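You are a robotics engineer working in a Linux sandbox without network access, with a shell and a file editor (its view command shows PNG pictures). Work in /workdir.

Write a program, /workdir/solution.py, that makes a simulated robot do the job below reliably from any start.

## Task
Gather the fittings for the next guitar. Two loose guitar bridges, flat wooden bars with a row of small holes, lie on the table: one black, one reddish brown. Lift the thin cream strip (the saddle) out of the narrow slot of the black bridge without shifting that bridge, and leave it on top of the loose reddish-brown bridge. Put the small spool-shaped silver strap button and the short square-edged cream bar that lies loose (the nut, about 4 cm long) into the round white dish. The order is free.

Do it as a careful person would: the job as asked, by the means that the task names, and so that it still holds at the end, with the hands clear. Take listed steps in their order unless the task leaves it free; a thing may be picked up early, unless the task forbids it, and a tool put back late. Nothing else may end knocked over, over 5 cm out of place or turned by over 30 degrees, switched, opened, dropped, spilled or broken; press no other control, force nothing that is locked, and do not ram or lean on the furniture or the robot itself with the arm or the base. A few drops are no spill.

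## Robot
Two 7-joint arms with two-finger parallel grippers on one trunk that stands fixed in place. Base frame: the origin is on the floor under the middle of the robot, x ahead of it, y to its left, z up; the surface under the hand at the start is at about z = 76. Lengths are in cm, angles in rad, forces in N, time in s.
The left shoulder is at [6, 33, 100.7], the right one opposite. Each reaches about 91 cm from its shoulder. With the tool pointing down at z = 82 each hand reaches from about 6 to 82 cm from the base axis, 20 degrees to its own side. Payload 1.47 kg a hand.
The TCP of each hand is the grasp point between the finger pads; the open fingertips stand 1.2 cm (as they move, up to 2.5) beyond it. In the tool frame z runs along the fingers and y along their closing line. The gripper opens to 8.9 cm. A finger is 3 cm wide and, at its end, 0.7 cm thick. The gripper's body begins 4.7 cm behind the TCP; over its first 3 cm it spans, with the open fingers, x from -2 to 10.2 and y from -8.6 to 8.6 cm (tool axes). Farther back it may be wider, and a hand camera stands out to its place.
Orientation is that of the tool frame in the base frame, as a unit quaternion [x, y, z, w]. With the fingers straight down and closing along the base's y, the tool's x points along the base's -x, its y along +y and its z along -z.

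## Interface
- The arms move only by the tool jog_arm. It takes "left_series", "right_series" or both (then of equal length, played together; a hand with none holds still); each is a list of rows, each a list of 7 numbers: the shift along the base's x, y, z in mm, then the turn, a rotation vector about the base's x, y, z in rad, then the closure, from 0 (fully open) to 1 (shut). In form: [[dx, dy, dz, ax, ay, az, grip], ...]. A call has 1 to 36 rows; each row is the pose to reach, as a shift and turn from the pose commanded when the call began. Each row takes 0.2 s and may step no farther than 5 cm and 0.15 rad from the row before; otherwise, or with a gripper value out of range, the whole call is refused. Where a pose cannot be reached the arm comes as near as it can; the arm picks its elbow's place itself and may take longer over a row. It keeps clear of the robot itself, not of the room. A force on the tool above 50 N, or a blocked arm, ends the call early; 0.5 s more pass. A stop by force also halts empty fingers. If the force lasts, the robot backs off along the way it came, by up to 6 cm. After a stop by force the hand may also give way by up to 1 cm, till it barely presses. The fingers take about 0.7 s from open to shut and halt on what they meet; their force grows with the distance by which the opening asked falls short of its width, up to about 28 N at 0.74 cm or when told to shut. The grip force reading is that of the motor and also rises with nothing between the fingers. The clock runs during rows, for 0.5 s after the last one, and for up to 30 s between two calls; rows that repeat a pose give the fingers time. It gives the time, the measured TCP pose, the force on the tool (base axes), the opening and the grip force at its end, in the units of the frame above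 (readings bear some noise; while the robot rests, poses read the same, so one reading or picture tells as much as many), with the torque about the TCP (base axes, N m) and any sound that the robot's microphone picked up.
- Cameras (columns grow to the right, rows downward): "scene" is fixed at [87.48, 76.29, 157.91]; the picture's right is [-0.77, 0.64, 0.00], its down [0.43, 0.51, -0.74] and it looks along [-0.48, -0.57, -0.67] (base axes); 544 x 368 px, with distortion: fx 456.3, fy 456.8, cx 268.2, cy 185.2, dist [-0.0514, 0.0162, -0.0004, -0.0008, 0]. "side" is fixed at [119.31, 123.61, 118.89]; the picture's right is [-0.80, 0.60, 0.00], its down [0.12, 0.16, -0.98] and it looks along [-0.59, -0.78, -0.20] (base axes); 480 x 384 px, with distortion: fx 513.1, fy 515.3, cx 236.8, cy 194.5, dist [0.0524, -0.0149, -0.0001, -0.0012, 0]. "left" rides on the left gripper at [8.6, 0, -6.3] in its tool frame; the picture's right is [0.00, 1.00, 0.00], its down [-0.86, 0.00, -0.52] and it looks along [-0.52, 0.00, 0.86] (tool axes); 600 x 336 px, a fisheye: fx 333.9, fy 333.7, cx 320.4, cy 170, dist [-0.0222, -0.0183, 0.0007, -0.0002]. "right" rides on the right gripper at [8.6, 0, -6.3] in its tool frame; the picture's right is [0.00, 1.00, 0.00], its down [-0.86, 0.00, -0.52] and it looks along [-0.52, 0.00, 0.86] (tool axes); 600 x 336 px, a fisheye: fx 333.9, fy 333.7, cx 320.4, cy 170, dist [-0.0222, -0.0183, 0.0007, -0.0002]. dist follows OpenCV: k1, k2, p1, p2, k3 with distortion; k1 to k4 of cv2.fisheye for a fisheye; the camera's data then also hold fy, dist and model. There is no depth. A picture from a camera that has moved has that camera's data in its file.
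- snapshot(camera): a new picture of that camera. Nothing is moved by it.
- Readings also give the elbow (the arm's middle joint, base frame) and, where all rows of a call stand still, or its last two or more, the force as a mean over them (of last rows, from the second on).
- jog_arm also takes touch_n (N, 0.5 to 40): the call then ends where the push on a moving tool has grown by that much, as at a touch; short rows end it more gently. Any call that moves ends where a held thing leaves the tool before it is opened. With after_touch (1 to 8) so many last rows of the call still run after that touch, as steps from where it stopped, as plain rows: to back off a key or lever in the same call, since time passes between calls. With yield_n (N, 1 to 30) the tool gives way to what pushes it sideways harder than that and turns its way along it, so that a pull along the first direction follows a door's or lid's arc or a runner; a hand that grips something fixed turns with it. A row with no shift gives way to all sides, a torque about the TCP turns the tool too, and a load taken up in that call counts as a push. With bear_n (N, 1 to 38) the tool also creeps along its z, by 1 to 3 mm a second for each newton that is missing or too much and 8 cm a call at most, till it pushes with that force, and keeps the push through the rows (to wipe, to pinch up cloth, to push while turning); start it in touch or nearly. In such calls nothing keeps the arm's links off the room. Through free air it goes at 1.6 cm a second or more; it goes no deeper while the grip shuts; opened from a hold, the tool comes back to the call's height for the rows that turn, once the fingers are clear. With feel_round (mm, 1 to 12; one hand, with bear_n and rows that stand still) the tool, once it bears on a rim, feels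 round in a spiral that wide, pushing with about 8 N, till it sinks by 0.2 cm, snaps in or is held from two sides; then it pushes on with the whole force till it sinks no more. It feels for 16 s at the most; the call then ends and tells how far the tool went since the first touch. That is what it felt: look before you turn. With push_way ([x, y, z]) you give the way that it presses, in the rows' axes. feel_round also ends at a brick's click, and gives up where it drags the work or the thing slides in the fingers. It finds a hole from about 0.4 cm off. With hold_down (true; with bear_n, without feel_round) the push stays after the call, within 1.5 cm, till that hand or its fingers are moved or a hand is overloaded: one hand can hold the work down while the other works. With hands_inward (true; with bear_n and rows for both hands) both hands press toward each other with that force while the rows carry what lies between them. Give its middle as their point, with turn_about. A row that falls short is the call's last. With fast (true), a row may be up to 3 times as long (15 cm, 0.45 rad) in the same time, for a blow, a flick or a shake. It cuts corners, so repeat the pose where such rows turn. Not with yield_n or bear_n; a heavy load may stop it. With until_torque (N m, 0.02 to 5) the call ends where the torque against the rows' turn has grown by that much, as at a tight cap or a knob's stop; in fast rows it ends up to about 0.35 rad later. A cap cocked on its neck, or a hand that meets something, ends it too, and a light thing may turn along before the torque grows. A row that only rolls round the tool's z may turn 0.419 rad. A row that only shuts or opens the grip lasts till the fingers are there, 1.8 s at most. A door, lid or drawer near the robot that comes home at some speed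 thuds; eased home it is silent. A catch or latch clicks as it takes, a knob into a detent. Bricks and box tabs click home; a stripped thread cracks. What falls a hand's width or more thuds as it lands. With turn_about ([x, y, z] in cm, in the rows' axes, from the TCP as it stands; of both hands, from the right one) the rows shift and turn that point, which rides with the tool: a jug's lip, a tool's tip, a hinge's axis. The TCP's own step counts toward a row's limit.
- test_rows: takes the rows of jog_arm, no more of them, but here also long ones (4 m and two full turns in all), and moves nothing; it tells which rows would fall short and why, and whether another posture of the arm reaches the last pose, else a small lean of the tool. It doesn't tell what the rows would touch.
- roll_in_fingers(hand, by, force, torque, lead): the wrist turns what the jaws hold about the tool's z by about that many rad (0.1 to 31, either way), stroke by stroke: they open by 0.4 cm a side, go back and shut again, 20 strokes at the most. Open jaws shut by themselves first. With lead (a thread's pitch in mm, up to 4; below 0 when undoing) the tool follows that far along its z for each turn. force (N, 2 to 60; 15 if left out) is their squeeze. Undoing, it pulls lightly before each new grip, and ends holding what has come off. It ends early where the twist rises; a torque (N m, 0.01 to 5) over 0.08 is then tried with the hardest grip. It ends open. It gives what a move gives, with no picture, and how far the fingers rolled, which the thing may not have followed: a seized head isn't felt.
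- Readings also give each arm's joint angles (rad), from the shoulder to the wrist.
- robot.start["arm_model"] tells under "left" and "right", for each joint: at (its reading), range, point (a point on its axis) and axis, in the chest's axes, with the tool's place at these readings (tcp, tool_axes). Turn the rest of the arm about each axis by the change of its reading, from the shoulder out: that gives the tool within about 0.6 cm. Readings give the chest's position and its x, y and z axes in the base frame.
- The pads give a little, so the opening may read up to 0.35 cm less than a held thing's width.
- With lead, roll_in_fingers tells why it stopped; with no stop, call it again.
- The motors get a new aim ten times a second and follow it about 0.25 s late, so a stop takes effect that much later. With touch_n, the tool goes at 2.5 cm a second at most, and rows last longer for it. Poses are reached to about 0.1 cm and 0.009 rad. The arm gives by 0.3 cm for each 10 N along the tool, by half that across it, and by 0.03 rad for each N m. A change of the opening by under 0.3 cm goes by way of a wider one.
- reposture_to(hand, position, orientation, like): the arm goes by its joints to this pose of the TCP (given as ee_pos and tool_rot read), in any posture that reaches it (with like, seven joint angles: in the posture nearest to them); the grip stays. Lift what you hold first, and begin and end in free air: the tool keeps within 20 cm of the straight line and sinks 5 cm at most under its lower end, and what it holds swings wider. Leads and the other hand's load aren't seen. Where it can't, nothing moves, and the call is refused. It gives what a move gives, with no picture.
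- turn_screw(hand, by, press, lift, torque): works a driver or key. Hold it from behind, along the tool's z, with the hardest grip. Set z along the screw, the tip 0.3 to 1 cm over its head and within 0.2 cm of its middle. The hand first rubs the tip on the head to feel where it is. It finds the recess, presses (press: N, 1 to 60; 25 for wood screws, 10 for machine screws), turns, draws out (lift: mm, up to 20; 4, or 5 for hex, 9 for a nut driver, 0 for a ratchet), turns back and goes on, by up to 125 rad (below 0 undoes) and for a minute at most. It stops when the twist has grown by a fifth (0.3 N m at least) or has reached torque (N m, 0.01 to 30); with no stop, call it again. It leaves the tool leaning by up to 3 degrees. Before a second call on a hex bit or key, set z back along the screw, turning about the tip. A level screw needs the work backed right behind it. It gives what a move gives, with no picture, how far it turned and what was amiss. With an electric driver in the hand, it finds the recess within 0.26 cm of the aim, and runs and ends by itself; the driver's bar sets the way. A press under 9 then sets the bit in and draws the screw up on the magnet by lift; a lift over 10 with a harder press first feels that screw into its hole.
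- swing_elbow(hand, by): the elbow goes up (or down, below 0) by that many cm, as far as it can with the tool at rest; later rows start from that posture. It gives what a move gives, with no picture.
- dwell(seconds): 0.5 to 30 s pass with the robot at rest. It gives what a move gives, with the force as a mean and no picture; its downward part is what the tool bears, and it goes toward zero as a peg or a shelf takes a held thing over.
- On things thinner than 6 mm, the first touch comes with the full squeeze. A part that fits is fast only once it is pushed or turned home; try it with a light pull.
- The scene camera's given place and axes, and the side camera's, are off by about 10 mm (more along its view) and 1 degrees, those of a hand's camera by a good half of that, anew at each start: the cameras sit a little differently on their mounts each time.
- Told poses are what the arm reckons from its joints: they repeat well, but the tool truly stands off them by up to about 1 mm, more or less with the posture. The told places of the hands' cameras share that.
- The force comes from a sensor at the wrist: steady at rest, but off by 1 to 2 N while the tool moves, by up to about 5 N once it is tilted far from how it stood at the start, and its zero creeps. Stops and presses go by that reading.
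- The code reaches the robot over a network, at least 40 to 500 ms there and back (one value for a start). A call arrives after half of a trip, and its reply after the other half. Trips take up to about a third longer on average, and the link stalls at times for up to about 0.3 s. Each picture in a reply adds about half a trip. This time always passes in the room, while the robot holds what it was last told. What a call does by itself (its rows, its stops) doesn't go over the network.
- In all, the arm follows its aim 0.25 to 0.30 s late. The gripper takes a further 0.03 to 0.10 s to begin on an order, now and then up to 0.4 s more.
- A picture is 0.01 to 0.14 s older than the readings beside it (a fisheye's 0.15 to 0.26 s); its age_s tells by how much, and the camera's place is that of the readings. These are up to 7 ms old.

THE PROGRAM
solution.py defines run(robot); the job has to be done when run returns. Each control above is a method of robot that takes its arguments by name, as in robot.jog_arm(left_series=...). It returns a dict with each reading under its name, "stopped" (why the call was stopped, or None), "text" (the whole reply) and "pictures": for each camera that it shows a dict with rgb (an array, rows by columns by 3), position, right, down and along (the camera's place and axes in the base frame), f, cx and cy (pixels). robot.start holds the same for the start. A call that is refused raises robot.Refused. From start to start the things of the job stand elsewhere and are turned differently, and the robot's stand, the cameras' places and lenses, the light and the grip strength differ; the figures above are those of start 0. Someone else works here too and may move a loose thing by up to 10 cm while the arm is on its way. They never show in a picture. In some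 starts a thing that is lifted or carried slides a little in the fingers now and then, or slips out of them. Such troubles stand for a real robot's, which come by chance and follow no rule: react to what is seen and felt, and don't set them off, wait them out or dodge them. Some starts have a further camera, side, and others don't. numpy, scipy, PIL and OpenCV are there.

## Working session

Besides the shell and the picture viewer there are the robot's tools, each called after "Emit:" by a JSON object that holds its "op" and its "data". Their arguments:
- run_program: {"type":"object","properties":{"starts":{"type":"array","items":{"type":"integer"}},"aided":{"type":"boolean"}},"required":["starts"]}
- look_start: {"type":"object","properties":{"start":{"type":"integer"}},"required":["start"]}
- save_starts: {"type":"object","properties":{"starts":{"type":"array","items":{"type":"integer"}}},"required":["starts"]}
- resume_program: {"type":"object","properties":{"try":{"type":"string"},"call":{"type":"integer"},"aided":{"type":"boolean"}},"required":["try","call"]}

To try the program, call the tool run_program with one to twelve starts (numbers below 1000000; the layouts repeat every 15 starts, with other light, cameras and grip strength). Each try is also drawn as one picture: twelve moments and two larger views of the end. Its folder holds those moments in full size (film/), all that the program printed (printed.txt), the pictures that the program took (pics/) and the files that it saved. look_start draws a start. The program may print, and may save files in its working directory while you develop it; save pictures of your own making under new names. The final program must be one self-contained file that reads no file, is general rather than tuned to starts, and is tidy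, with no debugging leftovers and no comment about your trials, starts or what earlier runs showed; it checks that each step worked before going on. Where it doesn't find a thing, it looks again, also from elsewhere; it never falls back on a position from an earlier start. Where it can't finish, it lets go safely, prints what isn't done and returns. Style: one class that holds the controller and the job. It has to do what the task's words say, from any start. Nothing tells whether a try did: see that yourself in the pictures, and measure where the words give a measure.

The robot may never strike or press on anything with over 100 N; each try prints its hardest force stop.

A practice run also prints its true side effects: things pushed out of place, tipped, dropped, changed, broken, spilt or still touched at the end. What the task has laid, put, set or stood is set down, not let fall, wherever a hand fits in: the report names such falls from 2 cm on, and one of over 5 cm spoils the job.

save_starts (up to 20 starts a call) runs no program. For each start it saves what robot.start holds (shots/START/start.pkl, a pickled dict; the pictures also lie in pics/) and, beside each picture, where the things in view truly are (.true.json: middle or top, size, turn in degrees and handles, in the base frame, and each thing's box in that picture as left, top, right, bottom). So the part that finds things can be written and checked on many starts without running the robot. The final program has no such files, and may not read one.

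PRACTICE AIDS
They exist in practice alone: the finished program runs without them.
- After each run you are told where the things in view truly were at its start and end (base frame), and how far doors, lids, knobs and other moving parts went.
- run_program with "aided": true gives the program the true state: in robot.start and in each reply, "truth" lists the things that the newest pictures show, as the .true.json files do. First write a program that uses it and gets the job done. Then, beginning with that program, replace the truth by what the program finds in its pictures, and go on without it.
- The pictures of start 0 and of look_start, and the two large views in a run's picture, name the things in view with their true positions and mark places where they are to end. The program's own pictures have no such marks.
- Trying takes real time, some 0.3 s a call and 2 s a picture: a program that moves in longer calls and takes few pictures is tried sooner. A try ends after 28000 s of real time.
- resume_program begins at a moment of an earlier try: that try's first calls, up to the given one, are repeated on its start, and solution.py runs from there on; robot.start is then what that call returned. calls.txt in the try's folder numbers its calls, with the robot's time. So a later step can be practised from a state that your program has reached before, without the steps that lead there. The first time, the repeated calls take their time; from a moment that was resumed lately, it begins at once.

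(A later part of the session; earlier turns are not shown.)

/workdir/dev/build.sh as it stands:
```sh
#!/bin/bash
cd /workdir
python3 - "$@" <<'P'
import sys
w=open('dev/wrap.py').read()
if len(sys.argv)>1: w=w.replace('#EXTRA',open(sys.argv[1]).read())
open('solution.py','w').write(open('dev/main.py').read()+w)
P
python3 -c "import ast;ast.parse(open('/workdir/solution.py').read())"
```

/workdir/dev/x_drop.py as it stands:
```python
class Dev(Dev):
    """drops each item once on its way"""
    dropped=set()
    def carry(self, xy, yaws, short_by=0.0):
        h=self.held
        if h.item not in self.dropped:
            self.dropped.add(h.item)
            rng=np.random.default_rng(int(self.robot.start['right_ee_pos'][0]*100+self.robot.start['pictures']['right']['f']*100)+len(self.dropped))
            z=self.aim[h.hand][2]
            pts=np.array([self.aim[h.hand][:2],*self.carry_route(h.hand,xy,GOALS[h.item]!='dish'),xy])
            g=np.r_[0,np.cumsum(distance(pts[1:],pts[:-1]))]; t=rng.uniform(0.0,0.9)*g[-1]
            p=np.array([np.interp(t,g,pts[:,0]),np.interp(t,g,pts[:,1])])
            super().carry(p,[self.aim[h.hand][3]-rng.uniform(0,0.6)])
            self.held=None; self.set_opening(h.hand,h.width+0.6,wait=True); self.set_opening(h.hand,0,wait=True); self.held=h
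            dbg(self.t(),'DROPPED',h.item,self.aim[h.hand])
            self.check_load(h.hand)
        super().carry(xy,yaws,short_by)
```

```bash
cd /workdir && sed -n 760,1061p dev/main.py; cat dev/sum.py dev/show.py
```

```text
    def distinct(found):
        """The likely ones, best first, and only one for each place."""
        best = []
        for thing in sorted(found, key=lambda thing: -thing.score):
            if thing.score > LIKELY and all(distance(thing.xy, other.xy) > 2 for other in best):
                best.append(thing)
        return best

    def guesses(self, name):
        """Places to try for a thing: where it was last or where the first views show it, then fresh views."""
        last = self.known.get(name)
        hand = self.hand_for(name, last and last.xy)
        self.take_hand(hand)
        yield from [last] if last else self.candidates(name, self.overview[hand])
        for hand in [hand] if self.held else [hand, OTHER[hand]]:
            for poses in (SURVEY, WIDER_SURVEY):
                self.take_hand(hand)
                yield from self.candidates(name, self.survey(hand, poses[hand]))

    def candidates(self, name, views):
        return self.distinct([thing for view in views for thing in self.find(name, view, self.eye(view)[0], 38)])[:3]

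    def hand_for(self, name, xy):
        if self.held:
            return self.held.hand
        usual = "left" if name in ("saddle", "rosewood") else "right"
        return usual if xy is None or self.reaches(usual, xy) or not self.reaches(OTHER[usual], xy) else OTHER[usual]

    def yaws_for(self, hand, xy, yaw):
        """Hand yaws along a thing. Beyond the bench, where tall things stand, the camera keeps to the near side."""
        if yaw is None:
            return [self.easy_yaw(hand, xy)]
        yaws = [yaw, yaw + np.pi]
        return [y for y in yaws if np.cos(y) > -0.35] if self.beyond_bench(xy) else yaws

    def look_closely(self, hand, thing):
        """A view from above the thing, with the hand turned along it."""
        ahead, above = {"rosewood": (-1.5, 14), "lost": (0, 14), "seated": (0, 10)}.get(thing.kind, (3, 10))
        if not self.held:
            self.set_opening(hand, LOOK_OPENING)
        self.fly(hand, *[np.r_[thing.xy + ahead * axis(yaw), thing.top + above, yaw]
                         for yaw in self.yaws_for(hand, thing.xy, thing.yaw)])
        return self.look(hand)

    @staticmethod
    def same_place(a, b, tolerance):
        turned = a.yaw is not None and b.yaw is not None and abs(wrap(a.yaw - b.yaw, np.pi)) > 0.3
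        return distance(a.xy, b.xy) < tolerance and not turned and (a.yaw is None) == (b.yaw is None)

    def locate(self, name):
        """Finds a thing and confirms it from close by. Gives the hand now over it and its view."""
        for guess in self.guesses(name):
            leads, refuted = [guess], []
            while leads and len(refuted) < 5:
                guess = leads.pop(0)
                hand = self.hand_for(name, guess.xy)
                self.take_hand(hand)
                view = self.look_closely(hand, guess)
                found = self.find(name, view, guess.xy, 13)
                if found and found[0].score > SURE and self.same_place(found[0], guess, 1.5):
                    self.known[name] = found[0]
                    return hand, view
                refuted.append(guess)
                leads = self.distinct(leads + found)
                leads = [t for t in leads if t.score > SURE or not any(self.same_place(t, r, 1.5) for r in refuted)]
        raise LookupError(f"the {name} was not found")

    # ------------------------------------------------------------------ picking and placing

    def obstacle_heights(self, points, item):
        """How high the known things other than the item stand at these points."""
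        heights = np.zeros(len(points))
        for name, (half_length, half_width, height) in OBSTACLES.items():
            if name in self.known and name != item:
                thing = self.known[name]
                along, across = abs(placed([0, 0, -(thing.yaw or 0)], points - thing.xy)[0].T)
                inside = np.hypot(along, across) < half_width if name == "dish" else (along < half_length) & (across < half_width)
                heights = np.maximum(heights, inside * height)
        return heights

    def choose_grip(self, item):
        """Across the middle if there is room; else nearer to an end or end to end, and away from grips that missed."""
        thing = self.known[item]
        length, width = BUTTON if item == "button" else BARS[thing.kind][:2]
        ways = [(0.0, width, length, 0.0)]
        if thing.kind != "seated" and thing.yaw is not None:
            ways = [(turn, span, extent, shift * (extent / 2 + 0.4)) for shift in np.linspace(-1, 1, 9)
                    for turn, span, extent in ((0.0, width, length), (np.pi / 2, length, width))]
        grips = []
        for turn, span, extent, shift in ways:
            yaw, opening = (thing.yaw or 0) + turn, span + (1.0 if span < 0.5 or turn else 1.4)
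            xy = thing.xy + shift * axis(yaw)
            tips = [(x, side * (opening / 2 + y)) for x in (-1.5, 0, 1.5) for side in (-1, 1) for y in (0, 0.9)]
            under, *beside = self.obstacle_heights(np.vstack([thing.xy, placed(np.r_[xy, yaw], tips)[0]]), item)
            cost = 0.3 * abs(shift) + turn + 10 * (max(beside) > under) + max(beside)
            cost += sum(2 * np.exp(-(distance(xy, miss) / 2) ** 2) * np.cos(yaw - miss[3]) ** 2 for miss in self.misses[item])
            grips.append(SimpleNamespace(xy=xy, turn=turn, span=span, opening=opening, overhang=extent / 2 + abs(shift), cost=cost))
        return min(grips, key=lambda grip: grip.cost)

    def line_up(self, hand, item, grip):
        """Hovers with the thing between the fingers; a last look sets the line on which they close."""
        thing = self.known[item]
        near_dish = "dish" in self.known and distance(thing.xy, self.known["dish"].xy) < 10
        z = max(thing.top + 2.0, TABLE + (DISH_HEIGHT + 0.6) * near_dish) + fingertip(grip.opening)
        yaws = [self.aim[hand][3]] if thing.yaw is None else self.yaws_for(hand, thing.xy, thing.yaw + grip.turn)
        self.set_opening(hand, grip.opening)
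        self.fly(hand, *[np.r_[grip.xy, z, yaw] for yaw in yaws])
        view, xy, yaw = self.look(hand), grip.xy, self.aim[hand][3]
        where = (thing.xy, 1.5, thing.base - TABLE)
        found = self.find_button(view, *where) if item == "button" else self.find_bars(view, thing.kind, *where)
        found = [t for t in found if t.score > 0.25 and distance(t.xy, thing.xy) < 0.7]
        if not found and item not in self.doubted:  # if it is seen at the same place once more, it is only hidden
            self.doubted.add(item)
            raise RuntimeError("it is no longer under the hand")
        if found and not grip.turn:
            again, across = max(found, key=lambda t: t.score), axis(yaw + np.pi / 2)
            xy = xy + across * ((again.xy - thing.xy) @ across)
            yaw += 0 if item == "button" else wrap(again.yaw - yaw, np.pi)
        self.glide(hand, np.r_[xy, z, yaw])
        self.misses[item].append(self.aim[hand])
        if distance(self.aim[hand], xy) > 0.3:
            raise RuntimeError("it lies out of reach")

    def pick(self, hand, item):
        thing, grip = self.known[item], self.choose_grip(item)
        self.line_up(hand, item, grip)
        seated, tip = thing.kind == "seated", fingertip(grip.opening)
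        expected = (thing.base if seated else TABLE) + tip
        z = self.feel_down(hand, expected)
        if z is None or z > expected + 1.4:
            raise RuntimeError("the fingers did not come down beside it")
        stretch = fingertip(np.clip(1.76, grip.span, grip.opening)) - tip  # the closing fingers reach farther
        gap = 0.02 if item == "saddle" else 0.08
        self.jog(hand, [self.aim[hand] + (0, 0, stretch + gap, 0)])
        self.set_opening(hand, 0, wait=True)
        if self.opening(hand) < 0.15 or abs(self.opening(hand) - grip.span) > 0.85:  # a bar may roll over as they close
            self.set_opening(hand, grip.opening, wait=True)
            raise RuntimeError("the fingers did not close on it")

        self.handled.add(item)
        self.doubted.discard(item)
        self.misses[item].clear()
        below = gap + (0.55 if seated else 0)
        self.held = SimpleNamespace(
            item=item, hand=hand, thing=thing, width=self.opening(hand), turn=grip.turn, overhang=grip.overhang,
            below=below, drop=fingertip(grip.span) + below, ahead=(thing.xy - grip.xy) @ axis(self.aim[hand][3]))
        self.rise(hand, self.aim[hand][2] + 0.8, speed=0.2)
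        self.rise(hand, TABLE + CARRY_GAP + self.held.drop, speed=1.0)
        if seated:
            self.known["ebony"] = thing
            view = self.look(hand)
            if self.hole_row(view, thing, self.aim[hand][2] - z) > self.hole_row(view, thing) + 0.5:
                self.feel_down(hand, z)
                self.release(thing.base)
                raise LookupError("the black bridge comes up with the saddle")

    def carry(self, xy, yaws, short_by=0.0):
        """Takes the load, low over the table, to above xy or so much short of it."""
        held = self.held
        z = TABLE + CARRY_GAP + held.drop
        corners = self.carry_route(held.hand, xy, avoid_dish=GOALS[held.item] != "dish")
        options = [np.r_[xy - (held.ahead + short_by) * axis(yaw), z, yaw] for yaw in yaws]
        self.travel(held.hand, options, lambda pose: [np.r_[corner, z] for corner in corners], speed=1.5)

    def release(self, base):
        held, self.held = self.held, None
        hand, height = held.hand, held.thing.top - held.thing.base
        kind = "upright" if held.thing.kind == "seated" else held.thing.kind
        x, y, z, yaw = self.aim[hand]
        self.known[held.item] = SimpleNamespace(kind=kind, xy=(x, y) + held.ahead * axis(yaw), yaw=yaw + held.turn,
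                                                base=base, top=base + height)
        self.set_opening(hand, self.opening(hand) + (1.0 if held.item == "saddle" else 0.45), wait=True)
        self.rise(hand, max(z + 2, TABLE + 7.5), speed=0.7)

    def set_down(self, xy, yaw, base, leeway):
        """Lowers the load till it rests and lets go; not if it meets something more than leeway too high."""
        held = self.held
        hand, expected = held.hand, base + held.drop
        travel_z = self.aim[hand][2]
        self.glide(hand, np.r_[xy - held.ahead * axis(yaw), travel_z, yaw], speed=1.0)
        z = self.feel_down(hand, expected)
        if z is not None and held.item == "saddle" and expected + 0.3 < z < expected + 2:
            z = self.feel_down(hand, expected, force=8)  # rights a strip that has tilted in the fingers
        if z is None or z > expected + leeway:
            self.rise(hand, travel_z, speed=1.0)
            return False
        self.release(base)
        return True

    def set_aside(self, hands):
        """Puts the load on a free part of the bench, to be taken again with a better grip or by the other hand."""
        hand = self.held.hand
        for _ in range(3):
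            xy = self.free_spot(self.aim[hand], hands)
            self.carry(xy, [self.easy_yaw(hand, xy)])
            if self.set_down(xy, self.aim[hand][3], TABLE, 0.8):
                return
            self.known[f"obstacle {len(self.known)}"] = SimpleNamespace(xy=xy, yaw=None)
        raise RuntimeError("no free place to put it")

    def place_in(self, goal):
        """Where and along which line the load is to lie; in the dish, the two parts go side by side."""
        if self.held.item == "saddle":
            return goal.xy, goal.yaw + self.held.turn
        side = next(iter(self.in_dish.values()), self.easy_yaw(self.held.hand, goal.xy) + np.pi / 2)
        return goal.xy + (0.5 if self.held.item == "nut" else 0.3) * axis(side), side - np.pi / 2

    def place(self):
        item, hand = self.held.item, self.held.hand
        name = GOALS[item]
        base, leeway = (TABLE + DISH_FLOOR, 1.7) if name == "dish" else (TABLE + ROSEWOOD_TOP, 0.8)
        fits = item == "saddle" or (self.held.width < 2.6 and abs(self.held.ahead) < 0.6)
        refusals, sighting = 0, None
        for _ in range(8):
            goal = self.known[name]
            if not fits or refusals > 1 or not self.reaches(hand, goal.xy):
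                break
            xy, yaw = self.place_in(goal)
            self.carry(xy, [yaw, yaw + np.pi], short_by=3.0 if name == "rosewood" else 0.0)
            found = self.find(name, self.look(hand), goal.xy, 12)
            if not found:
                self.locate(name)
                continue
            at_rest = sighting and self.same_place(found[0], sighting, 0.5)  # two looks in a row agree
            self.known[name] = sighting = found[0]
            if at_rest and sighting.score > SURE:
                xy, yaw = self.place_in(sighting)
                if self.set_down(xy, self.aim[hand][3] + wrap(yaw - self.aim[hand][3], np.pi), base, leeway):
                    return
                refusals += 1
        self.set_aside({hand, self.hand_for_goal(name)})

    def hand_for_goal(self, name):
        xy = self.known[name].xy
        return self.held.hand if self.reaches(self.held.hand, xy) else min(HANDS, key=lambda h: distance(xy, self.shoulder[h]))

    # ------------------------------------------------------------------ the job

    def arrived(self, item):
        """Looks whether the item lies where it is to end."""
        _, view = self.locate(GOALS[item])
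        goal = self.known[GOALS[item]]
        if GOALS[item] == "dish":
            self.in_dish = self.dish_contents(view, goal)
            return item in self.in_dish
        for thing in [t for kind in ("upright", "flat") for t in self.find_bars(view, kind, goal.xy, 3, ROSEWOOD_TOP)]:
            ends = placed(np.r_[thing.xy, thing.yaw], [(-3.4, 0), (3.4, 0)])[0] - goal.xy
            if thing.score > SURE and (abs(placed([0, 0, -goal.yaw], ends)) < (6.5, 1.7)).all():
                return True
        return False

    def let_go(self):
        """Sets down whatever is still held, where the hand is."""
        if self.held:
            self.feel_down(self.held.hand, TABLE + self.held.drop)
            self.release(TABLE)

    def deliver(self, item):
        name = GOALS[item]
        for attempts_left in range(12, -1, -1):
            try:
                if self.held:
                    self.set_aside({self.held.hand})
                if name not in self.known:
                    self.locate(name)
                if item in self.handled and self.arrived(item):
                    return True
                if attempts_left:
                    hand, _ = self.locate(item)
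                    self.pick(hand, item)
                    self.place()
            except (RuntimeError, self.robot.Refused) as trouble:
                print(f"{item}: {trouble}; trying again")
            except LookupError as trouble:
                print(f"{item}: {trouble}")
                break
        return False

    def run(self):
        done = dict.fromkeys(GOALS, False)
        try:
            self.take_hand("right")
            for name in ("dish", "rosewood", "nut", "button"):
                for thing in self.candidates(name, self.overview["right"])[:1]:
                    self.known[name] = thing
            for item in ("nut", "button", "saddle", "nut", "button"):  # the dish is checked again at the end
                done[item] = self.deliver(item)
                self.let_go()
        except (RuntimeError, self.robot.Refused) as trouble:
            print(f"stopped: {trouble}")
        for step in (self.let_go, lambda: self.park("left"), lambda: self.park("right")):
            try:
                step()
            except (RuntimeError, self.robot.Refused) as trouble:
                print(f"while clearing the hands: {trouble}")
        undone = [f"the {item} is not {'in the dish' if GOALS[item] == 'dish' else 'on the rosewood bridge'}"
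                  for item in GOALS if not done[item]]
        print("Not done: " + "; ".join(undone) if undone else "All three fittings are in place.")


def run(robot):
    FittingsJob(robot).run()
import sys,glob,re
for d in sorted(glob.glob('runs/'+sys.argv[1]+'*'),key=lambda d:int(d.split('start')[1])):
    L=open(d+'/dev.txt').read().splitlines()
    print(d[5:],'looks',sum(' look ' in l for l in L),L[-1][:8], open(d+'/printed.txt').read().strip().replace('\n',' / ')[:400])
    for l in L:
        if re.search('FAIL|REPOST|ASIDE|DROPPED',l) or ('CALIB' in l and ('None' in l or max(abs(float(x)) for x in l.rsplit('[',1)[1][:-1].split())>0.15)): print('    ',l[:200])
# show.py run n n n : views of a dev run
import sys,pickle,types; sys.path.insert(0,'dev')
from main import *
from PIL import Image
def load(d):
    D=pickle.load(open(d+'/log.pkl','rb')); J=FittingsJob(types.SimpleNamespace(start=D['start'])); J.bench=D['bench']; return J,D['log']
def at(J,e,L=None):
    last=L[-1] if L else e
    J.camera_fix=dict(last['fix']); J.colour_cast=dict(last['cast']); J.held=e['held']; J.known=dict(e['known'])
    return J.make_view(e['hand'],e['pic'],e['width'])
if __name__=='__main__':
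    T=[];d=None
    for a in sys.argv[1:]:
        if not a.isdigit(): d='runs/'+a; J,L=load(d); continue
        im=np.array(L[int(a)]['pic']['rgb']).copy(); cv2.putText(im,d[5:]+' '+a,(30,15),0,0.5,(255,0,0)); T.append(im)
    c=2 if len(T)<=6 else 3
    T+=[T[0]*0]*(-len(T)%c)
    Image.fromarray(np.vstack([np.hstack(T[k:k+c]) for k in range(0,len(T),c)])).save('/tmp/m.png')
```

```bash
cd /workdir && dev/build.sh dev/x_drop.py && echo ok
```

```text
ok
```

Emit:
{"op": "run_program", "data": {"starts": [30,31,33,36,43,38], "aided": true}}

```text
start 30: the program ran to its end; ended at 326 s after 224 calls; force stops 0; side effects: none; picture: runs/010_start30/film.png
truly, at the start (base frame, cm): bone saddle middle [74.2, 20.3, 77.1], turned -33.0 degrees; rosewood bridge middle [52.4, -10.7, 76.4], turned 109.0 degrees; strap button middle [35.8, 1.4, 76.7], turned 110.0 degrees; glue dish middle [63.2, -6.0, 77.7], turned 69.0 degrees; bone nut middle [43.5, -24.6, 76.3], turned -98.0 degrees; ebony bridge middle [73.9, 19.7, 76.7], turned -33.0 degrees; notebook cover middle [69.0, 62.9, 77.0], turned to -0.0 degrees (shut 0.0, open 170.0); black notebook middle [69.0, 62.9, 76.5], turned 8.0 degrees
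truly, at the end (base frame, cm): bone saddle middle [52.4, -11.0, 77.3], turned 108.0 degrees; rosewood bridge middle [52.4, -10.7, 76.4], turned 109.0 degrees; strap button middle [62.6, -6.0, 77.5], turned 94.0 degrees; glue dish middle [63.1, -6.0, 77.7], turned 69.0 degrees; bone nut middle [63.9, -6.0, 77.1], turned -89.0 degrees; ebony bridge middle [73.8, 19.7, 76.7], turned -34.0 degrees; notebook cover middle [69.0, 62.9, 77.0], turned to -0.0 degrees (shut 0.0, open 170.0); black notebook middle [69.0, 62.9, 76.5], turned 8.0 degrees; moisture meter key middle [71.6, -70.4, 78.2], slid to -0.0 (shut 0.0, open 0.2); moisture meter middle [72.1, -68.5, 77.1], turned 75.0 degrees; glue brush middle [68.5, -49.0, 76.8], turned 92.0 degrees; beeswax block middle [82.0, -64.0, 77.0], turned 60.0 degrees; felt buffing block middle [82.0, -74.0, 77.5], turned 20.0 degrees
truly, parts that move: notebook cover turns from 0 (shut) to 170 (open) degrees: -0 at the start, -0 to -0 on the way, -0 at the end; moisture meter key slides from 0 (shut) to 2 (open) mm: -0 at the start, -0 to -0 on the way, -0 at the end
nut: it slipped out of the fingers; trying again
nut: the fingers did not close on it; trying again
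button: it slipped out of the fingers; trying again
saddle: it slipped out of the fingers; trying again
All three fittings are in place.

start 31: the program ran to its end; ended at 275 s after 188 calls; force stops 0; side effects: none; picture: runs/010_start31/film.png
truly, at the start (base frame, cm): bone saddle middle [69.2, 10.3, 77.1], turned -33.0 degrees; rosewood bridge middle [35.8, -19.1, 76.4], turned -112.0 degrees; strap button middle [38.4, -2.6, 76.7], turned 70.0 degrees; glue dish middle [46.1, -25.8, 77.7], turned 178.0 degrees; bone nut middle [32.1, -0.5, 76.3], turned 138.0 degrees; ebony bridge middle [68.9, 9.7, 76.7], turned -33.0 degrees; notebook cover middle [64.0, 52.9, 77.0], turned to -0.0 degrees (shut 0.0, open 170.0); black notebook middle [64.0, 52.9, 76.5], turned 8.0 degrees
truly, at the end (base frame, cm): bone saddle middle [35.7, -19.0, 77.3], turned -111.0 degrees; rosewood bridge middle [35.8, -19.1, 76.4], turned -112.0 degrees; strap button middle [46.5, -25.8, 77.5], turned 75.0 degrees; glue dish middle [45.9, -25.8, 77.7], turned 178.0 degrees; bone nut middle [44.9, -25.4, 77.1], turned 77.0 degrees; ebony bridge middle [68.9, 9.7, 76.7], turned -33.0 degrees; glue brush middle [63.5, -59.0, 76.8], turned 92.0 degrees; notebook cover middle [64.0, 52.9, 77.0], turned to -0.0 degrees (shut 0.0, open 170.0); black notebook middle [64.0, 52.9, 76.5], turned 8.0 degrees; moisture meter key middle [66.6, -80.4, 78.2], slid to -0.0 (shut 0.0, open 0.2); moisture meter middle [67.1, -78.5, 77.1], turned 75.0 degrees; beeswax block middle [77.0, -74.0, 77.0], turned 60.0 degrees; felt buffing block middle [77.0, -84.0, 77.5], turned 20.0 degrees
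truly, parts that move: notebook cover turns from 0 (shut) to 170 (open) degrees: -0 at the start, -0 to -0 on the way, -0 at the end; moisture meter key slides from 0 (shut) to 2 (open) mm: -0 at the start, -0 to -0 on the way, -0 at the end
nut: it slipped out of the fingers; trying again
button: it slipped out of the fingers; trying again
saddle: it slipped out of the fingers; trying again
All three fittings are in place.

start 33: the program ran to its end; ended at 535 s after 318 calls; force stops 0; side effects: none; picture: runs/010_start33/film.png
truly, at the start (base frame, cm): bone saddle middle [74.2, 15.3, 77.1], turned -33.0 degrees; rosewood bridge middle [50.6, 2.9, 76.4], turned 16.0 degrees; strap button middle [42.0, -29.0, 76.7], turned -100.0 degrees; glue dish middle [55.0, -27.3, 77.7], turned 33.0 degrees; bone nut middle [60.7, -18.8, 76.3], turned 59.0 degrees; ebony bridge middle [73.9, 14.7, 76.7], turned -33.0 degrees; notebook cover middle [69.0, 57.9, 77.0], turned to -0.0 degrees (shut 0.0, open 170.0); black notebook middle [69.0, 57.9, 76.5], turned 8.0 degrees
truly, at the end (base frame, cm): bone saddle middle [65.7, 2.0, 76.5], turned -34.0 degrees; rosewood bridge middle [50.6, 2.9, 76.4], turned 16.0 degrees; strap button middle [54.8, -26.9, 77.5], turned -130.0 degrees; glue dish middle [54.9, -27.2, 77.7], turned 34.0 degrees; bone nut middle [55.9, -27.9, 77.1], turned 46.0 degrees; ebony bridge middle [73.9, 14.8, 76.7], turned -33.0 degrees; notebook cover middle [69.0, 57.9, 77.0], turned to -0.0 degrees (shut 0.0, open 170.0); glue brush middle [68.5, -54.0, 76.8], turned 92.0 degrees; black notebook middle [69.0, 57.9, 76.5], turned 8.0 degrees; moisture meter key middle [71.6, -75.4, 78.2], slid to -0.0 (shut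 0.0, open 0.2); moisture meter middle [72.1, -73.5, 77.1], turned 75.0 degrees; beeswax block middle [82.0, -69.0, 77.0], turned 60.0 degrees
truly, parts that move: notebook cover turns from 0 (shut) to 170 (open) degrees: -0 at the start, -0 to -0 on the way, -0 at the end; moisture meter key slides from 0 (shut) to 2 (open) mm: -0 at the start, -0 to -0 on the way, -0 at the end
nut: it slipped out of the fingers; trying again
button: it slipped out of the fingers; trying again
saddle: it slipped out of the fingers; trying again
saddle: the saddle was not found
Not done: the saddle is not on the rosewood bridge

start 36: the program ran to its end; ended at 308 s after 184 calls; force stops 0; side effects: none; picture: runs/010_start36/film.png
truly, at the start (base frame, cm): bone saddle middle [74.2, 20.3, 77.1], turned -33.0 degrees; rosewood bridge middle [48.6, 5.7, 76.4], turned -80.0 degrees; strap button middle [41.5, 8.6, 76.7], turned 95.0 degrees; glue dish middle [57.8, -12.1, 77.7], turned -139.0 degrees; bone nut middle [40.0, -8.7, 76.3], turned -31.0 degrees; ebony bridge middle [73.9, 19.7, 76.7], turned -33.0 degrees; paper note middle [69.8, 8.3, 76.2], its own corners [[67.8, 2.9, 76.0], [74.9, 5.8, 76.1], [71.7, 13.6, 76.3], [64.6, 10.8, 76.0]], 100% lying open
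truly, at the end (base frame, cm): bone saddle middle [48.5, 5.9, 77.3], turned -80.0 degrees; rosewood bridge middle [48.6, 5.7, 76.4], turned -80.0 degrees; strap button middle [58.2, -12.0, 77.5], turned 134.0 degrees; glue dish middle [57.8, -12.1, 77.7], turned -139.0 degrees; bone nut middle [57.2, -12.8, 77.1], turned -44.0 degrees; ebony bridge middle [73.8, 19.7, 76.7], turned -33.0 degrees; notebook cover middle [69.0, 62.9, 77.0], turned to -0.0 degrees (shut 0.0, open 170.0); black notebook middle [69.0, 62.9, 76.5], turned 8.0 degrees; moisture meter key middle [71.6, -70.4, 78.2], slid to -0.0 (shut 0.0, open 0.2); moisture meter middle [72.1, -68.5, 77.1], turned 75.0 degrees; glue brush middle [68.5, -49.0, 76.8], turned 92.0 degrees; beeswax block middle [82.0, -64.0, 77.0], turned 60.0 degrees; felt buffing block middle [82.0, -74.0, 77.5], turned 20.0 degrees
truly, parts that move: notebook cover turns from 0 (shut) to 170 (open) degrees: -0 at the start, -0 to -0 on the way, -0 at the end; moisture meter key slides from 0 (shut) to 2 (open) mm: -0 at the start, -0 to -0 on the way, -0 at the end
nut: it slipped out of the fingers; trying again
button: it slipped out of the fingers; trying again
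saddle: it slipped out of the fingers; trying again
All three fittings are in place.

start 43: the program ran to its end; ended at 866 s after 560 calls; force stops 0; side effects: none; picture: runs/010_start43/film.png
truly, at the start (base frame, cm): bone saddle middle [69.2, 20.3, 77.1], turned -33.0 degrees; rosewood bridge middle [43.8, 1.5, 76.4], turned -2.0 degrees; strap button middle [28.4, 1.9, 76.7], turned -21.0 degrees; glue dish middle [53.1, -31.2, 77.7], turned 159.0 degrees; bone nut middle [38.0, -5.6, 76.3], turned 167.0 degrees; ebony bridge middle [68.9, 19.7, 76.7], turned -33.0 degrees; notebook cover middle [64.0, 62.9, 77.0], turned to -0.0 degrees (shut 0.0, open 170.0); black notebook middle [64.0, 62.9, 76.5], turned 8.0 degrees
truly, at the end (base frame, cm): bone saddle middle [43.7, 1.4, 77.0], turned 178.0 degrees; rosewood bridge middle [43.8, 1.5, 76.4], turned -2.0 degrees; strap button middle [53.3, -31.1, 77.5], turned 21.0 degrees; glue dish middle [53.3, -31.4, 77.7], turned 158.0 degrees; bone nut middle [53.8, -32.7, 77.1], turned -164.0 degrees; ebony bridge middle [68.9, 19.7, 76.7], turned -33.0 degrees; notebook cover middle [64.0, 62.9, 77.0], turned to -0.0 degrees (shut 0.0, open 170.0); black notebook middle [64.0, 62.9, 76.5], turned 8.0 degrees; moisture meter key middle [66.6, -70.4, 78.2], slid to -0.0 (shut 0.0, open 0.2); moisture meter middle [67.1, -68.5, 77.1], turned 75.0 degrees; glue brush middle [63.5, -49.0, 76.8], turned 92.0 degrees; beeswax block middle [77.0, -64.0, 77.0], turned 60.0 degrees; felt buffing block middle [77.0, -74.0, 77.5], turned 20.0 degrees
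truly, parts that move: notebook cover turns from 0 (shut) to 170 (open) degrees: -0 at the start, -0 to -0 on the way, -0 at the end; moisture meter key slides from 0 (shut) to 2 (open) mm: -0 at the start, -0 to -0 on the way, -0 at the end
nut: it slipped out of the fingers; trying again
nut: the fingers did not come down beside it; trying again
nut: the fingers did not come down beside it; trying again
nut: the fingers did not come down beside it; trying again
nut: it is no longer under the hand; trying again
nut: the fingers did not come down beside it; trying again
nut: the fingers did not come down beside it; trying again
nut: the fingers did not come down beside it; trying again
nut: the fingers did not come down beside it; trying again
nut: the fingers did not come down beside it; trying again
button: it slipped out of the fingers; trying again
saddle: it slipped out of the fingers; trying again
saddle: the fingers did not close on it; trying again
saddle: the fingers did not close on it; trying again
saddle: it slipped out of the fingers; trying again
saddle: it slipped out of the fingers; trying again
All three fittings are in place.

start 38: the program ran to its end; ended at 543 s after 319 calls; force stops 0; side effects: none; picture: runs/010_start38/film.png
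truly, at the start (base frame, cm): bone saddle middle [69.2, 15.3, 77.1], turned -33.0 degrees; rosewood bridge middle [52.8, -16.6, 76.4], turned -159.0 degrees; strap button middle [45.4, -24.1, 76.7], turned -143.0 degrees; glue dish middle [53.0, -28.5, 77.7], turned -87.0 degrees; bone nut middle [50.1, -6.5, 76.3], turned 41.0 degrees; ebony bridge middle [68.9, 14.7, 76.7], turned -33.0 degrees; notebook cover middle [64.0, 57.9, 77.0], turned to -0.0 degrees (shut 0.0, open 170.0); black notebook middle [64.0, 57.9, 76.5], turned 8.0 degrees
truly, at the end (base frame, cm): bone saddle middle [67.7, 12.2, 76.4], turned -32.0 degrees; rosewood bridge middle [52.8, -16.6, 76.4], turned -159.0 degrees; strap button middle [53.2, -28.4, 77.5], turned -161.0 degrees; glue dish middle [53.1, -28.7, 77.7], turned -88.0 degrees; bone nut middle [53.5, -29.5, 77.1], turned 19.0 degrees; ebony bridge middle [70.8, 13.5, 76.7], turned -34.0 degrees; notebook cover middle [64.0, 57.9, 77.0], turned to -0.0 degrees (shut 0.0, open 170.0); glue brush middle [63.5, -54.0, 76.8], turned 92.0 degrees; moisture meter key middle [66.6, -75.4, 78.2], slid to -0.0 (shut 0.0, open 0.2); moisture meter middle [67.1, -73.5, 77.1], turned 75.0 degrees; beeswax block middle [77.0, -69.0, 77.0], turned 60.0 degrees; felt buffing block middle [77.0, -79.0, 77.5], turned 20.0 degrees
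truly, parts that move: notebook cover turns from 0 (shut) to 170 (open) degrees: -0 at the start, -0 to -0 on the way, -0 at the end; moisture meter key slides from 0 (shut) to 2 (open) mm: -0 at the start, -0 to -0 on the way, -0 at the end
nut: it slipped out of the fingers; trying again
button: it slipped out of the fingers; trying again
saddle: it slipped out of the fingers; trying again
saddle: the fingers did not close on it; trying again
saddle: the fingers did not close on it; trying again
saddle: the fingers did not close on it; trying again
saddle: the left hand fell short of its pose; trying again
saddle: the left hand fell short of its pose; trying again
saddle: the fingers did not close on it; trying again
saddle: the fingers did not close on it; trying again
saddle: the fingers did not close on it; trying again
saddle: the left hand fell short of its pose; trying again
saddle: the left hand fell short of its pose; trying again
saddle: the fingers did not close on it; trying again
Not done: the saddle is not on the rosewood bridge
```

```bash
cd /workdir && python3 dev/sum.py 010; awk '/DROPPED saddle/{p=1} p' runs/010_start38/dev.txt | cut -c1-220 | head -120
```

```text
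010_start30 looks 44  325.9 E nut: it slipped out of the fingers; trying again / nut: the fingers did not close on it; trying again / button: it slipped out of the fingers; trying again / saddle: it slipped out of the fingers; trying again / All three fittings are in place.
        2.3 REPOSTURE right [ 30. -12. 106.   0.]
       50.7 DROPPED nut [ 51.04 -17.73  82.98  -1.7 ]
       70.1 PICKFAIL nut RuntimeError('the fingers did not close on it') 2.27
       87.5 SET ASIDE {'right'}
      153.5 DROPPED button [43.32 -2.08 83.   -1.72]
      242.6 DROPPED saddle [73.3  18.4  83.44 -1.16]
010_start31 looks 38  275.4 E nut: it slipped out of the fingers; trying again / button: it slipped out of the fingers; trying again / saddle: it slipped out of the fingers; trying again / All three fittings are in place.
       16.9 REPOSTURE right [29.38  1.47 86.6  -3.87]
       51.6 DROPPED nut [35.64 -7.05 82.98  1.88]
      115.0 DROPPED button [39.29 -5.11 83.    4.27]
      205.0 DROPPED saddle [66.13  4.73 83.44 -1.07]
010_start33 looks 77  534.6 E nut: it slipped out of the fingers; trying again / button: it slipped out of the fingers; trying again / saddle: it slipped out of the fingers; trying again / saddle: the saddle was not found / Not done: the saddle is not on the rosewood bridge
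        9.2 REPOSTURE right [62.  -6.  99.  -1.5]
       48.8 DROPPED nut [ 58.72 -21.94  82.98  -2.2 ]
      101.4 DROPPED button [ 46.14 -28.41  83.    -2.02]
      147.3 REPOSTURE left [ 58.    6.  101.   -2.7]
      183.8 DROPPED saddle [65.64  2.07 83.44 -0.6 ]
      399.9 REPOSTURE right [ 47.7  -31.09  87.4   -3.3 ]
010_start36 looks 38  308.4 E nut: it slipped out of the fingers; trying again / button: it slipped out of the fingers; trying again / saddle: it slipped out of the fingers; trying again / All three fittings are in place.
       13.1 REPOSTURE right [62.  -6.  99.  -1.5]
       60.3 DROPPED nut [ 48.56 -10.58  82.98  -3.84]
      130.1 DROPPED button [54.14 -7.01 83.   -5.04]
      180.6 REPOSTURE left [ 62.    18.   100.     5.68]
      236.3 DROPPED saddle [66.16  7.25 83.44 -1.14]
010_start38 looks 63  542.7 E nut: it slipped out of the fingers; trying again / button: it slipped out of the fingers; trying again / saddle: it slipped out of the fingers; trying again / saddle: the fingers did not close on it; trying again / saddle: the fingers did not close on it; trying again / saddle: the fingers did not close on it; trying again / saddle: the left hand fell short of its pose; trying again / saddle: the 
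        9.7 REPOSTURE right [62.  -6.  99.  -1.5]
       49.9 DROPPED nut [ 52.91 -11.82  82.98  -2.53]
       70.7 SET ASIDE {'right'}
      138.7 DROPPED button [ 45.97 -24.41  83.    -3.04]
      184.4 REPOSTURE left [64.  16.  99.  -1.6]
      223.2 JOGFAIL RuntimeError('it slipped out of the fingers') ['deliver', 'place', 'carry', 'carry', 'travel'] [65.96  8.87 83.44 -0.71] [66.7  10.36 83.32 -0.68] [0.468, 0.752, -0.161, 1.354, 0.133, 1
      253.9 PICKFAIL saddle RuntimeError('the fingers did not close on it') 2.29
      282.6 PICKFAIL saddle RuntimeError('the fingers did not close on it') 2.29
      310.0 PICKFAIL saddle RuntimeError('the fingers did not close on it') 2.29
      348.8 JOGFAIL RuntimeError('the left hand fell short of its pose') ['deliver', 'pick', 'pick', 'set_opening', 'set_opening'] [67.61 12.2  78.85 -5.27] [67.73 12.34 79.57 -5.26] [-0.038, 0.883, 0.529,
      348.8 PICKFAIL saddle RuntimeError('the left hand fell short of its pose') 0.0
      353.5 JOGFAIL RuntimeError('the left hand fell short of its pose') ['arrived', 'locate', 'look_closely', 'fly', 'travel'] [ 51.53 -16.89  90.55  -5.91] [ 51.49 -16.9   89.81  -5.92] [0.478, 0.911, 0.
      362.1 REPOSTURE left [67.58 12.25 81.31 -6.84]
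      383.6 PICKFAIL saddle RuntimeError('the fingers did not close on it') 2.29
      412.3 PICKFAIL saddle RuntimeError('the fingers did not close on it') 2.29
      440.2 PICKFAIL saddle RuntimeError('the fingers did not close on it') 2.29
      479.2 JOGFAIL RuntimeError('the left hand fell short of its pose') ['deliver', 'pick', 'pick', 'set_opening', 'set_opening'] [68.04 12.97 78.93 -5.27] [68.15 12.93 79.55 -5.27] [0.194, 0.826, 0.171, 
      479.2 PICKFAIL saddle RuntimeError('the left hand fell short of its pose') 0.0
      483.9 JOGFAIL RuntimeError('the left hand fell short of its pose') ['arrived', 'locate', 'look_closely', 'fly', 'travel'] [ 51.53 -16.85  90.55  -5.91] [ 51.51 -16.81  89.84  -5.92] [0.621, 0.846, 0.
      492.4 REPOSTURE left [65.84 13.33 81.31 -6.84]
      514.4 PICKFAIL saddle RuntimeError('the fingers did not close on it') 2.29
010_start43 looks 133  866.2 E nut: it slipped out of the fingers; trying again / nut: the fingers did not come down beside it; trying again / nut: the fingers did not come down beside it; trying again / nut: the fingers did not come down beside it; trying again / nut: it is no longer under the hand; trying again / nut: the fingers did not come down beside it; trying again / nut: the fingers did not come down beside it; trying 
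       10.4 REPOSTURE right [62.  -6.  99.  -1.5]
       60.5 DROPPED nut [ 50.39 -27.14  82.98  -3.4 ]
       78.9 PICKFAIL nut RuntimeError('the fingers did not come down beside it') 1.99
       92.5 PICKFAIL nut RuntimeError('the fingers did not come down beside it') 1.99
      106.5 PICKFAIL nut RuntimeError('the fingers did not come down beside it') 1.99
      118.4 PICKFAIL nut RuntimeError('it is no longer under the hand') 5.27
      139.5 PICKFAIL nut RuntimeError('the fingers did not come down beside it') 5.27
      187.3 REPOSTURE right [ 52.2  -27.35  82.62  -2.72]
      200.9 PICKFAIL nut RuntimeError('the fingers did not come down beside it') 1.99
      214.7 PICKFAIL nut RuntimeError('the fingers did not come down beside it') 1.99
      232.1 PICKFAIL nut RuntimeError('the fingers did not come down beside it') 5.27
      249.2 PICKFAIL nut RuntimeError('the fingers did not come down beside it') 1.99
      275.3 SET ASIDE {'right'}
      412.6 DROPPED button [ 36.81 -11.15  83.    -4.23]
      520.8 DROPPED saddle [65.88 14.75 83.44 -0.88]
      555.7 PICKFAIL saddle RuntimeError('the fingers did not close on it') 2.31
      643.9 SET ASIDE {'left'}
      700.2 SET ASIDE {'left'}
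      733.1 PICKFAIL saddle RuntimeError('the fingers did not close on it') 2.29
      772.2 JOGFAIL RuntimeError('it slipped out of the fingers') ['deliver', 'place', 'carry', 'carry', 'travel'] [47.    1.23 82.92 -3.18] [46.96  1.26 82.95 -3.18] [0.349, 0.356, 0.326, 2.023, -0.157, 0
      803.4 JOGFAIL RuntimeError('it slipped out of the fingers') ['deliver', 'place', 'carry', 'carry', 'travel'] [47.    1.24 82.92 -3.18] [46.99  1.3  82.93 -3.17] [0.337, 0.354, 0.339, 2.03, -0.164, 0.
```

```bash
cd /workdir && awk '$1+0>195 && $1+0<360 {p=1} $1+0>360{p=0} p' runs/010_start38/dev.txt | cut -c1-200; grep -n -i "left the tool\|slid\|thud\|sound" runs/010_start38/calls.txt | head; ls runs/010_start38
```

```text
 197.5 look 28 survey left [48.  -2.  98.  -1.7] q [0.62 0.25 0.08 2.16] w 2.44
 197.5 CALIB left [0.1  0.06 0.55 0.18 0.5  0.01] [49, 52, 23, 49, 21, 65, 78, 67, 39, 61, 50, 69] [ 0.    0.01 -0.  ]
         find saddle 25 seated 0.83 [69.1  15.25] err(-0.05,-0.10,-0.7)
         find saddle 26 seated 0.83 [69.11 15.34] err(-0.10,-0.02,-0.1)
         find saddle 27 
         find saddle 28 
 208.2 look 29 look_closely left [69.1  15.25 87.5  -0.59] q [ 0.39  0.74 -0.18  2.76] w 2.44
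         find saddle 29 seated 0.94 [69.23 15.21] err(+0.07,-0.06,-0.2)
 210.8 look 30 line_up left [69.23 15.21 82.02 -0.58] q [ 0.39  0.81 -0.18  2.76] w 1.25
         bars seated seated 0.94 [69.18 15.21] err(+0.03,-0.09,-0.2) | seated 0.34 [74.31 15.92] err(+3.95,+3.31,-45.3)
 216.2 touch pick [69.21 15.19 79.64 -0.58] off 0.02
         closed 0.29
 221.1    TRUTH bone saddle [69.2, 15.3, 77.1] -33.0 -> [69.2, 15.3, 80.9] -33.0 3
 221.1 look 31 pick left [69.21 15.19 83.44 -0.58] q [ 0.4   0.79 -0.18  2.76] w 0.29
         holes 0.30
         holes 1.00
 221.1 HELD saddle 0.29
 223.2 JOGFAIL RuntimeError('it slipped out of the fingers') ['deliver', 'place', 'carry', 'carry', 'travel'] [65.96  8.87 83.44 -0.71] [66.7  10.36 83.32 -0.68] [0.468, 0.752, -0.161, 1.354, 0.133, 1
 230.2    TRUTH bone saddle [69.2, 15.3, 80.9] -33.0 -> [67.7, 12.2, 76.4] -32.0 90
 230.2 look 32 look_closely left [ 54.2  -16.15  90.55  -2.75] q [0.7  0.9  0.21 1.25] w 2.47
         find rosewood 32 rosewood 1.00 [ 52.9  -16.36] err(-0.18,-0.19,0.3)
         bars upright 
         bars flat 
 230.2 ARRIVED saddle False
 234.7 look 33 look_closely left [66.7  10.36 90.5  -2.32] q [0.28 0.68 0.12 1.23] w 2.47
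         find saddle 33 flat 0.89 [67.57 12.35] err(-0.18,+0.06,-0.2) | upright 0.50 [76.63 12.39] err(+7.47,+4.89,-19.7)
 242.2 look 34 look_closely left [70.11 10.75 86.8  -0.56] q [ 0.44  0.86 -0.19  2.84] w 2.47
         find saddle 34 flat 0.91 [67.65 12.24] err(-0.06,+0.00,0.0) | upright 0.42 [77.01 11.3 ] err(+8.37,+4.17,-29.7)
 245.6 look 35 line_up left [67.65 12.24 81.31 -0.56] q [ 0.46  0.79 -0.2   2.82] w 2.29
         bars flat flat 0.92 [67.5  12.29] err(-0.22,-0.03,0.0)
 250.7 touch pick [67.63 12.2  79.65 -0.56] off 1.14
         closed 0.0
 253.9 PICKFAIL saddle RuntimeError('the fingers did not close on it') 2.29
 261.7 look 36 look_closely left [ 54.29 -15.81  90.55  -2.77] q [0.7  0.89 0.19 1.23] w 2.47
         find rosewood 36 rosewood 1.00 [ 52.89 -16.38] err(-0.17,-0.18,0.2)
         bars upright 
         bars flat 
 261.7 ARRIVED saddle False
 269.9 look 37 look_closely left [70.19 10.65 86.8  -0.56] q [ 0.47  0.87 -0.24  2.83] w 2.47
         find saddle 37 flat 0.90 [67.6  12.23] err(-0.10,-0.02,0.0) | upright 0.37 [74.13 19.06] err(+1.82,+9.22,-51.9)
 274.4 look 38 line_up left [65.06 13.82 81.31 -0.56] q [ 0.47  0.69 -0.2   2.8 ] w 2.24
         bars flat flat 0.90 [67.47 12.31] err(-0.26,-0.03,0.1)
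 279.4 touch pick [65.06 13.82 79.66 -0.56] off 1.15
         closed 0.0
 282.6 PICKFAIL saddle RuntimeError('the fingers did not close on it') 2.29
 290.4 look 39 look_closely left [ 54.29 -15.83  90.55  -2.77] q [0.69 0.89 0.19 1.23] w 2.47
         find rosewood 39 rosewood 1.00 [ 52.88 -16.36] err(-0.17,-0.20,0.3)
         bars upright 
         bars flat 
 290.4 ARRIVED saddle False
 298.4 look 40 look_closely left [70.15 10.65 86.8  -0.56] q [ 0.46  0.87 -0.23  2.83] w 2.47
         find saddle 40 flat 0.92 [67.6  12.21] err(-0.09,-0.04,-0.1) | upright 0.41 [76.36 12.29] err(+7.30,+4.66,-30.2)
 301.9 look 41 line_up left [70.15 10.62 81.31 -0.56] q [ 0.45  0.92 -0.19  2.84] w 2.31
         bars flat flat 0.94 [67.53 12.23] err(-0.16,-0.06,-0.1)
 306.9 touch pick [70.13 10.6  79.69 -0.56] off 1.18
         closed 0.0
 310.0 PICKFAIL saddle RuntimeError('the fingers did not close on it') 2.29
 317.9 look 42 look_closely left [ 54.28 -15.81  90.55  -2.77] q [0.7  0.89 0.18 1.22] w 2.47
         find rosewood 42 rosewood 1.00 [ 52.92 -16.35] err(-0.21,-0.19,0.2)
         bars upright 
         bars flat 
 317.9 ARRIVED saddle False
 325.9 look 43 look_closely left [70.15 10.62 86.8  -0.56] q [ 0.46  0.87 -0.24  2.83] w 2.47
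         find saddle 43 flat 0.93 [67.61 12.2 ] err(-0.08,-0.04,0.1) | upright 0.38 [74.59 16.84] err(+3.39,+7.59,-45.0)
 341.0 look 44 line_up left [67.61 12.2  80.28 -5.27] q [-0.04  0.88  0.54 -1.55] w 8.16
         bars flat flat 0.92 [67.8  12.26] err(+0.06,+0.10,-0.2)
 346.2 touch pick [67.61 12.2  78.51 -5.27] off 1.03
 348.8 JOGFAIL RuntimeError('the left hand fell short of its pose') ['deliver', 'pick', 'pick', 'set_opening', 'set_opening'] [67.61 12.2  78.85 -5.27] [67.73 12.34 79.57 -5.26] [-0.038, 0.883, 0.529,
 348.8 PICKFAIL saddle RuntimeError('the left hand fell short of its pose') 0.0
 353.5 JOGFAIL RuntimeError('the left hand fell short of its pose') ['arrived', 'locate', 'look_closely', 'fly', 'travel'] [ 51.53 -16.89  90.55  -5.91] [ 51.49 -16.9   89.81  -5.92] [0.478, 0.911, 0.
 354.8    TRUTH ebony bridge [68.9, 14.7, 76.7] -33.0 -> [69.6, 14.3, 76.7] -33.0 0
 354.8 look 45 look_closely left [ 51.53 -16.89  90.55  -5.91] q [ 0.48  0.91  0.67 -1.72] w 2.47
         find rosewood 45 rosewood 0.92 [ 52.68 -16.58] err(+0.11,-0.06,0.3)
         bars upright 
         bars flat 
 354.8 ARRIVED saddle False
calls.txt
dev.txt
film
film.png
log.pkl
pics
printed.txt
solution.py
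```

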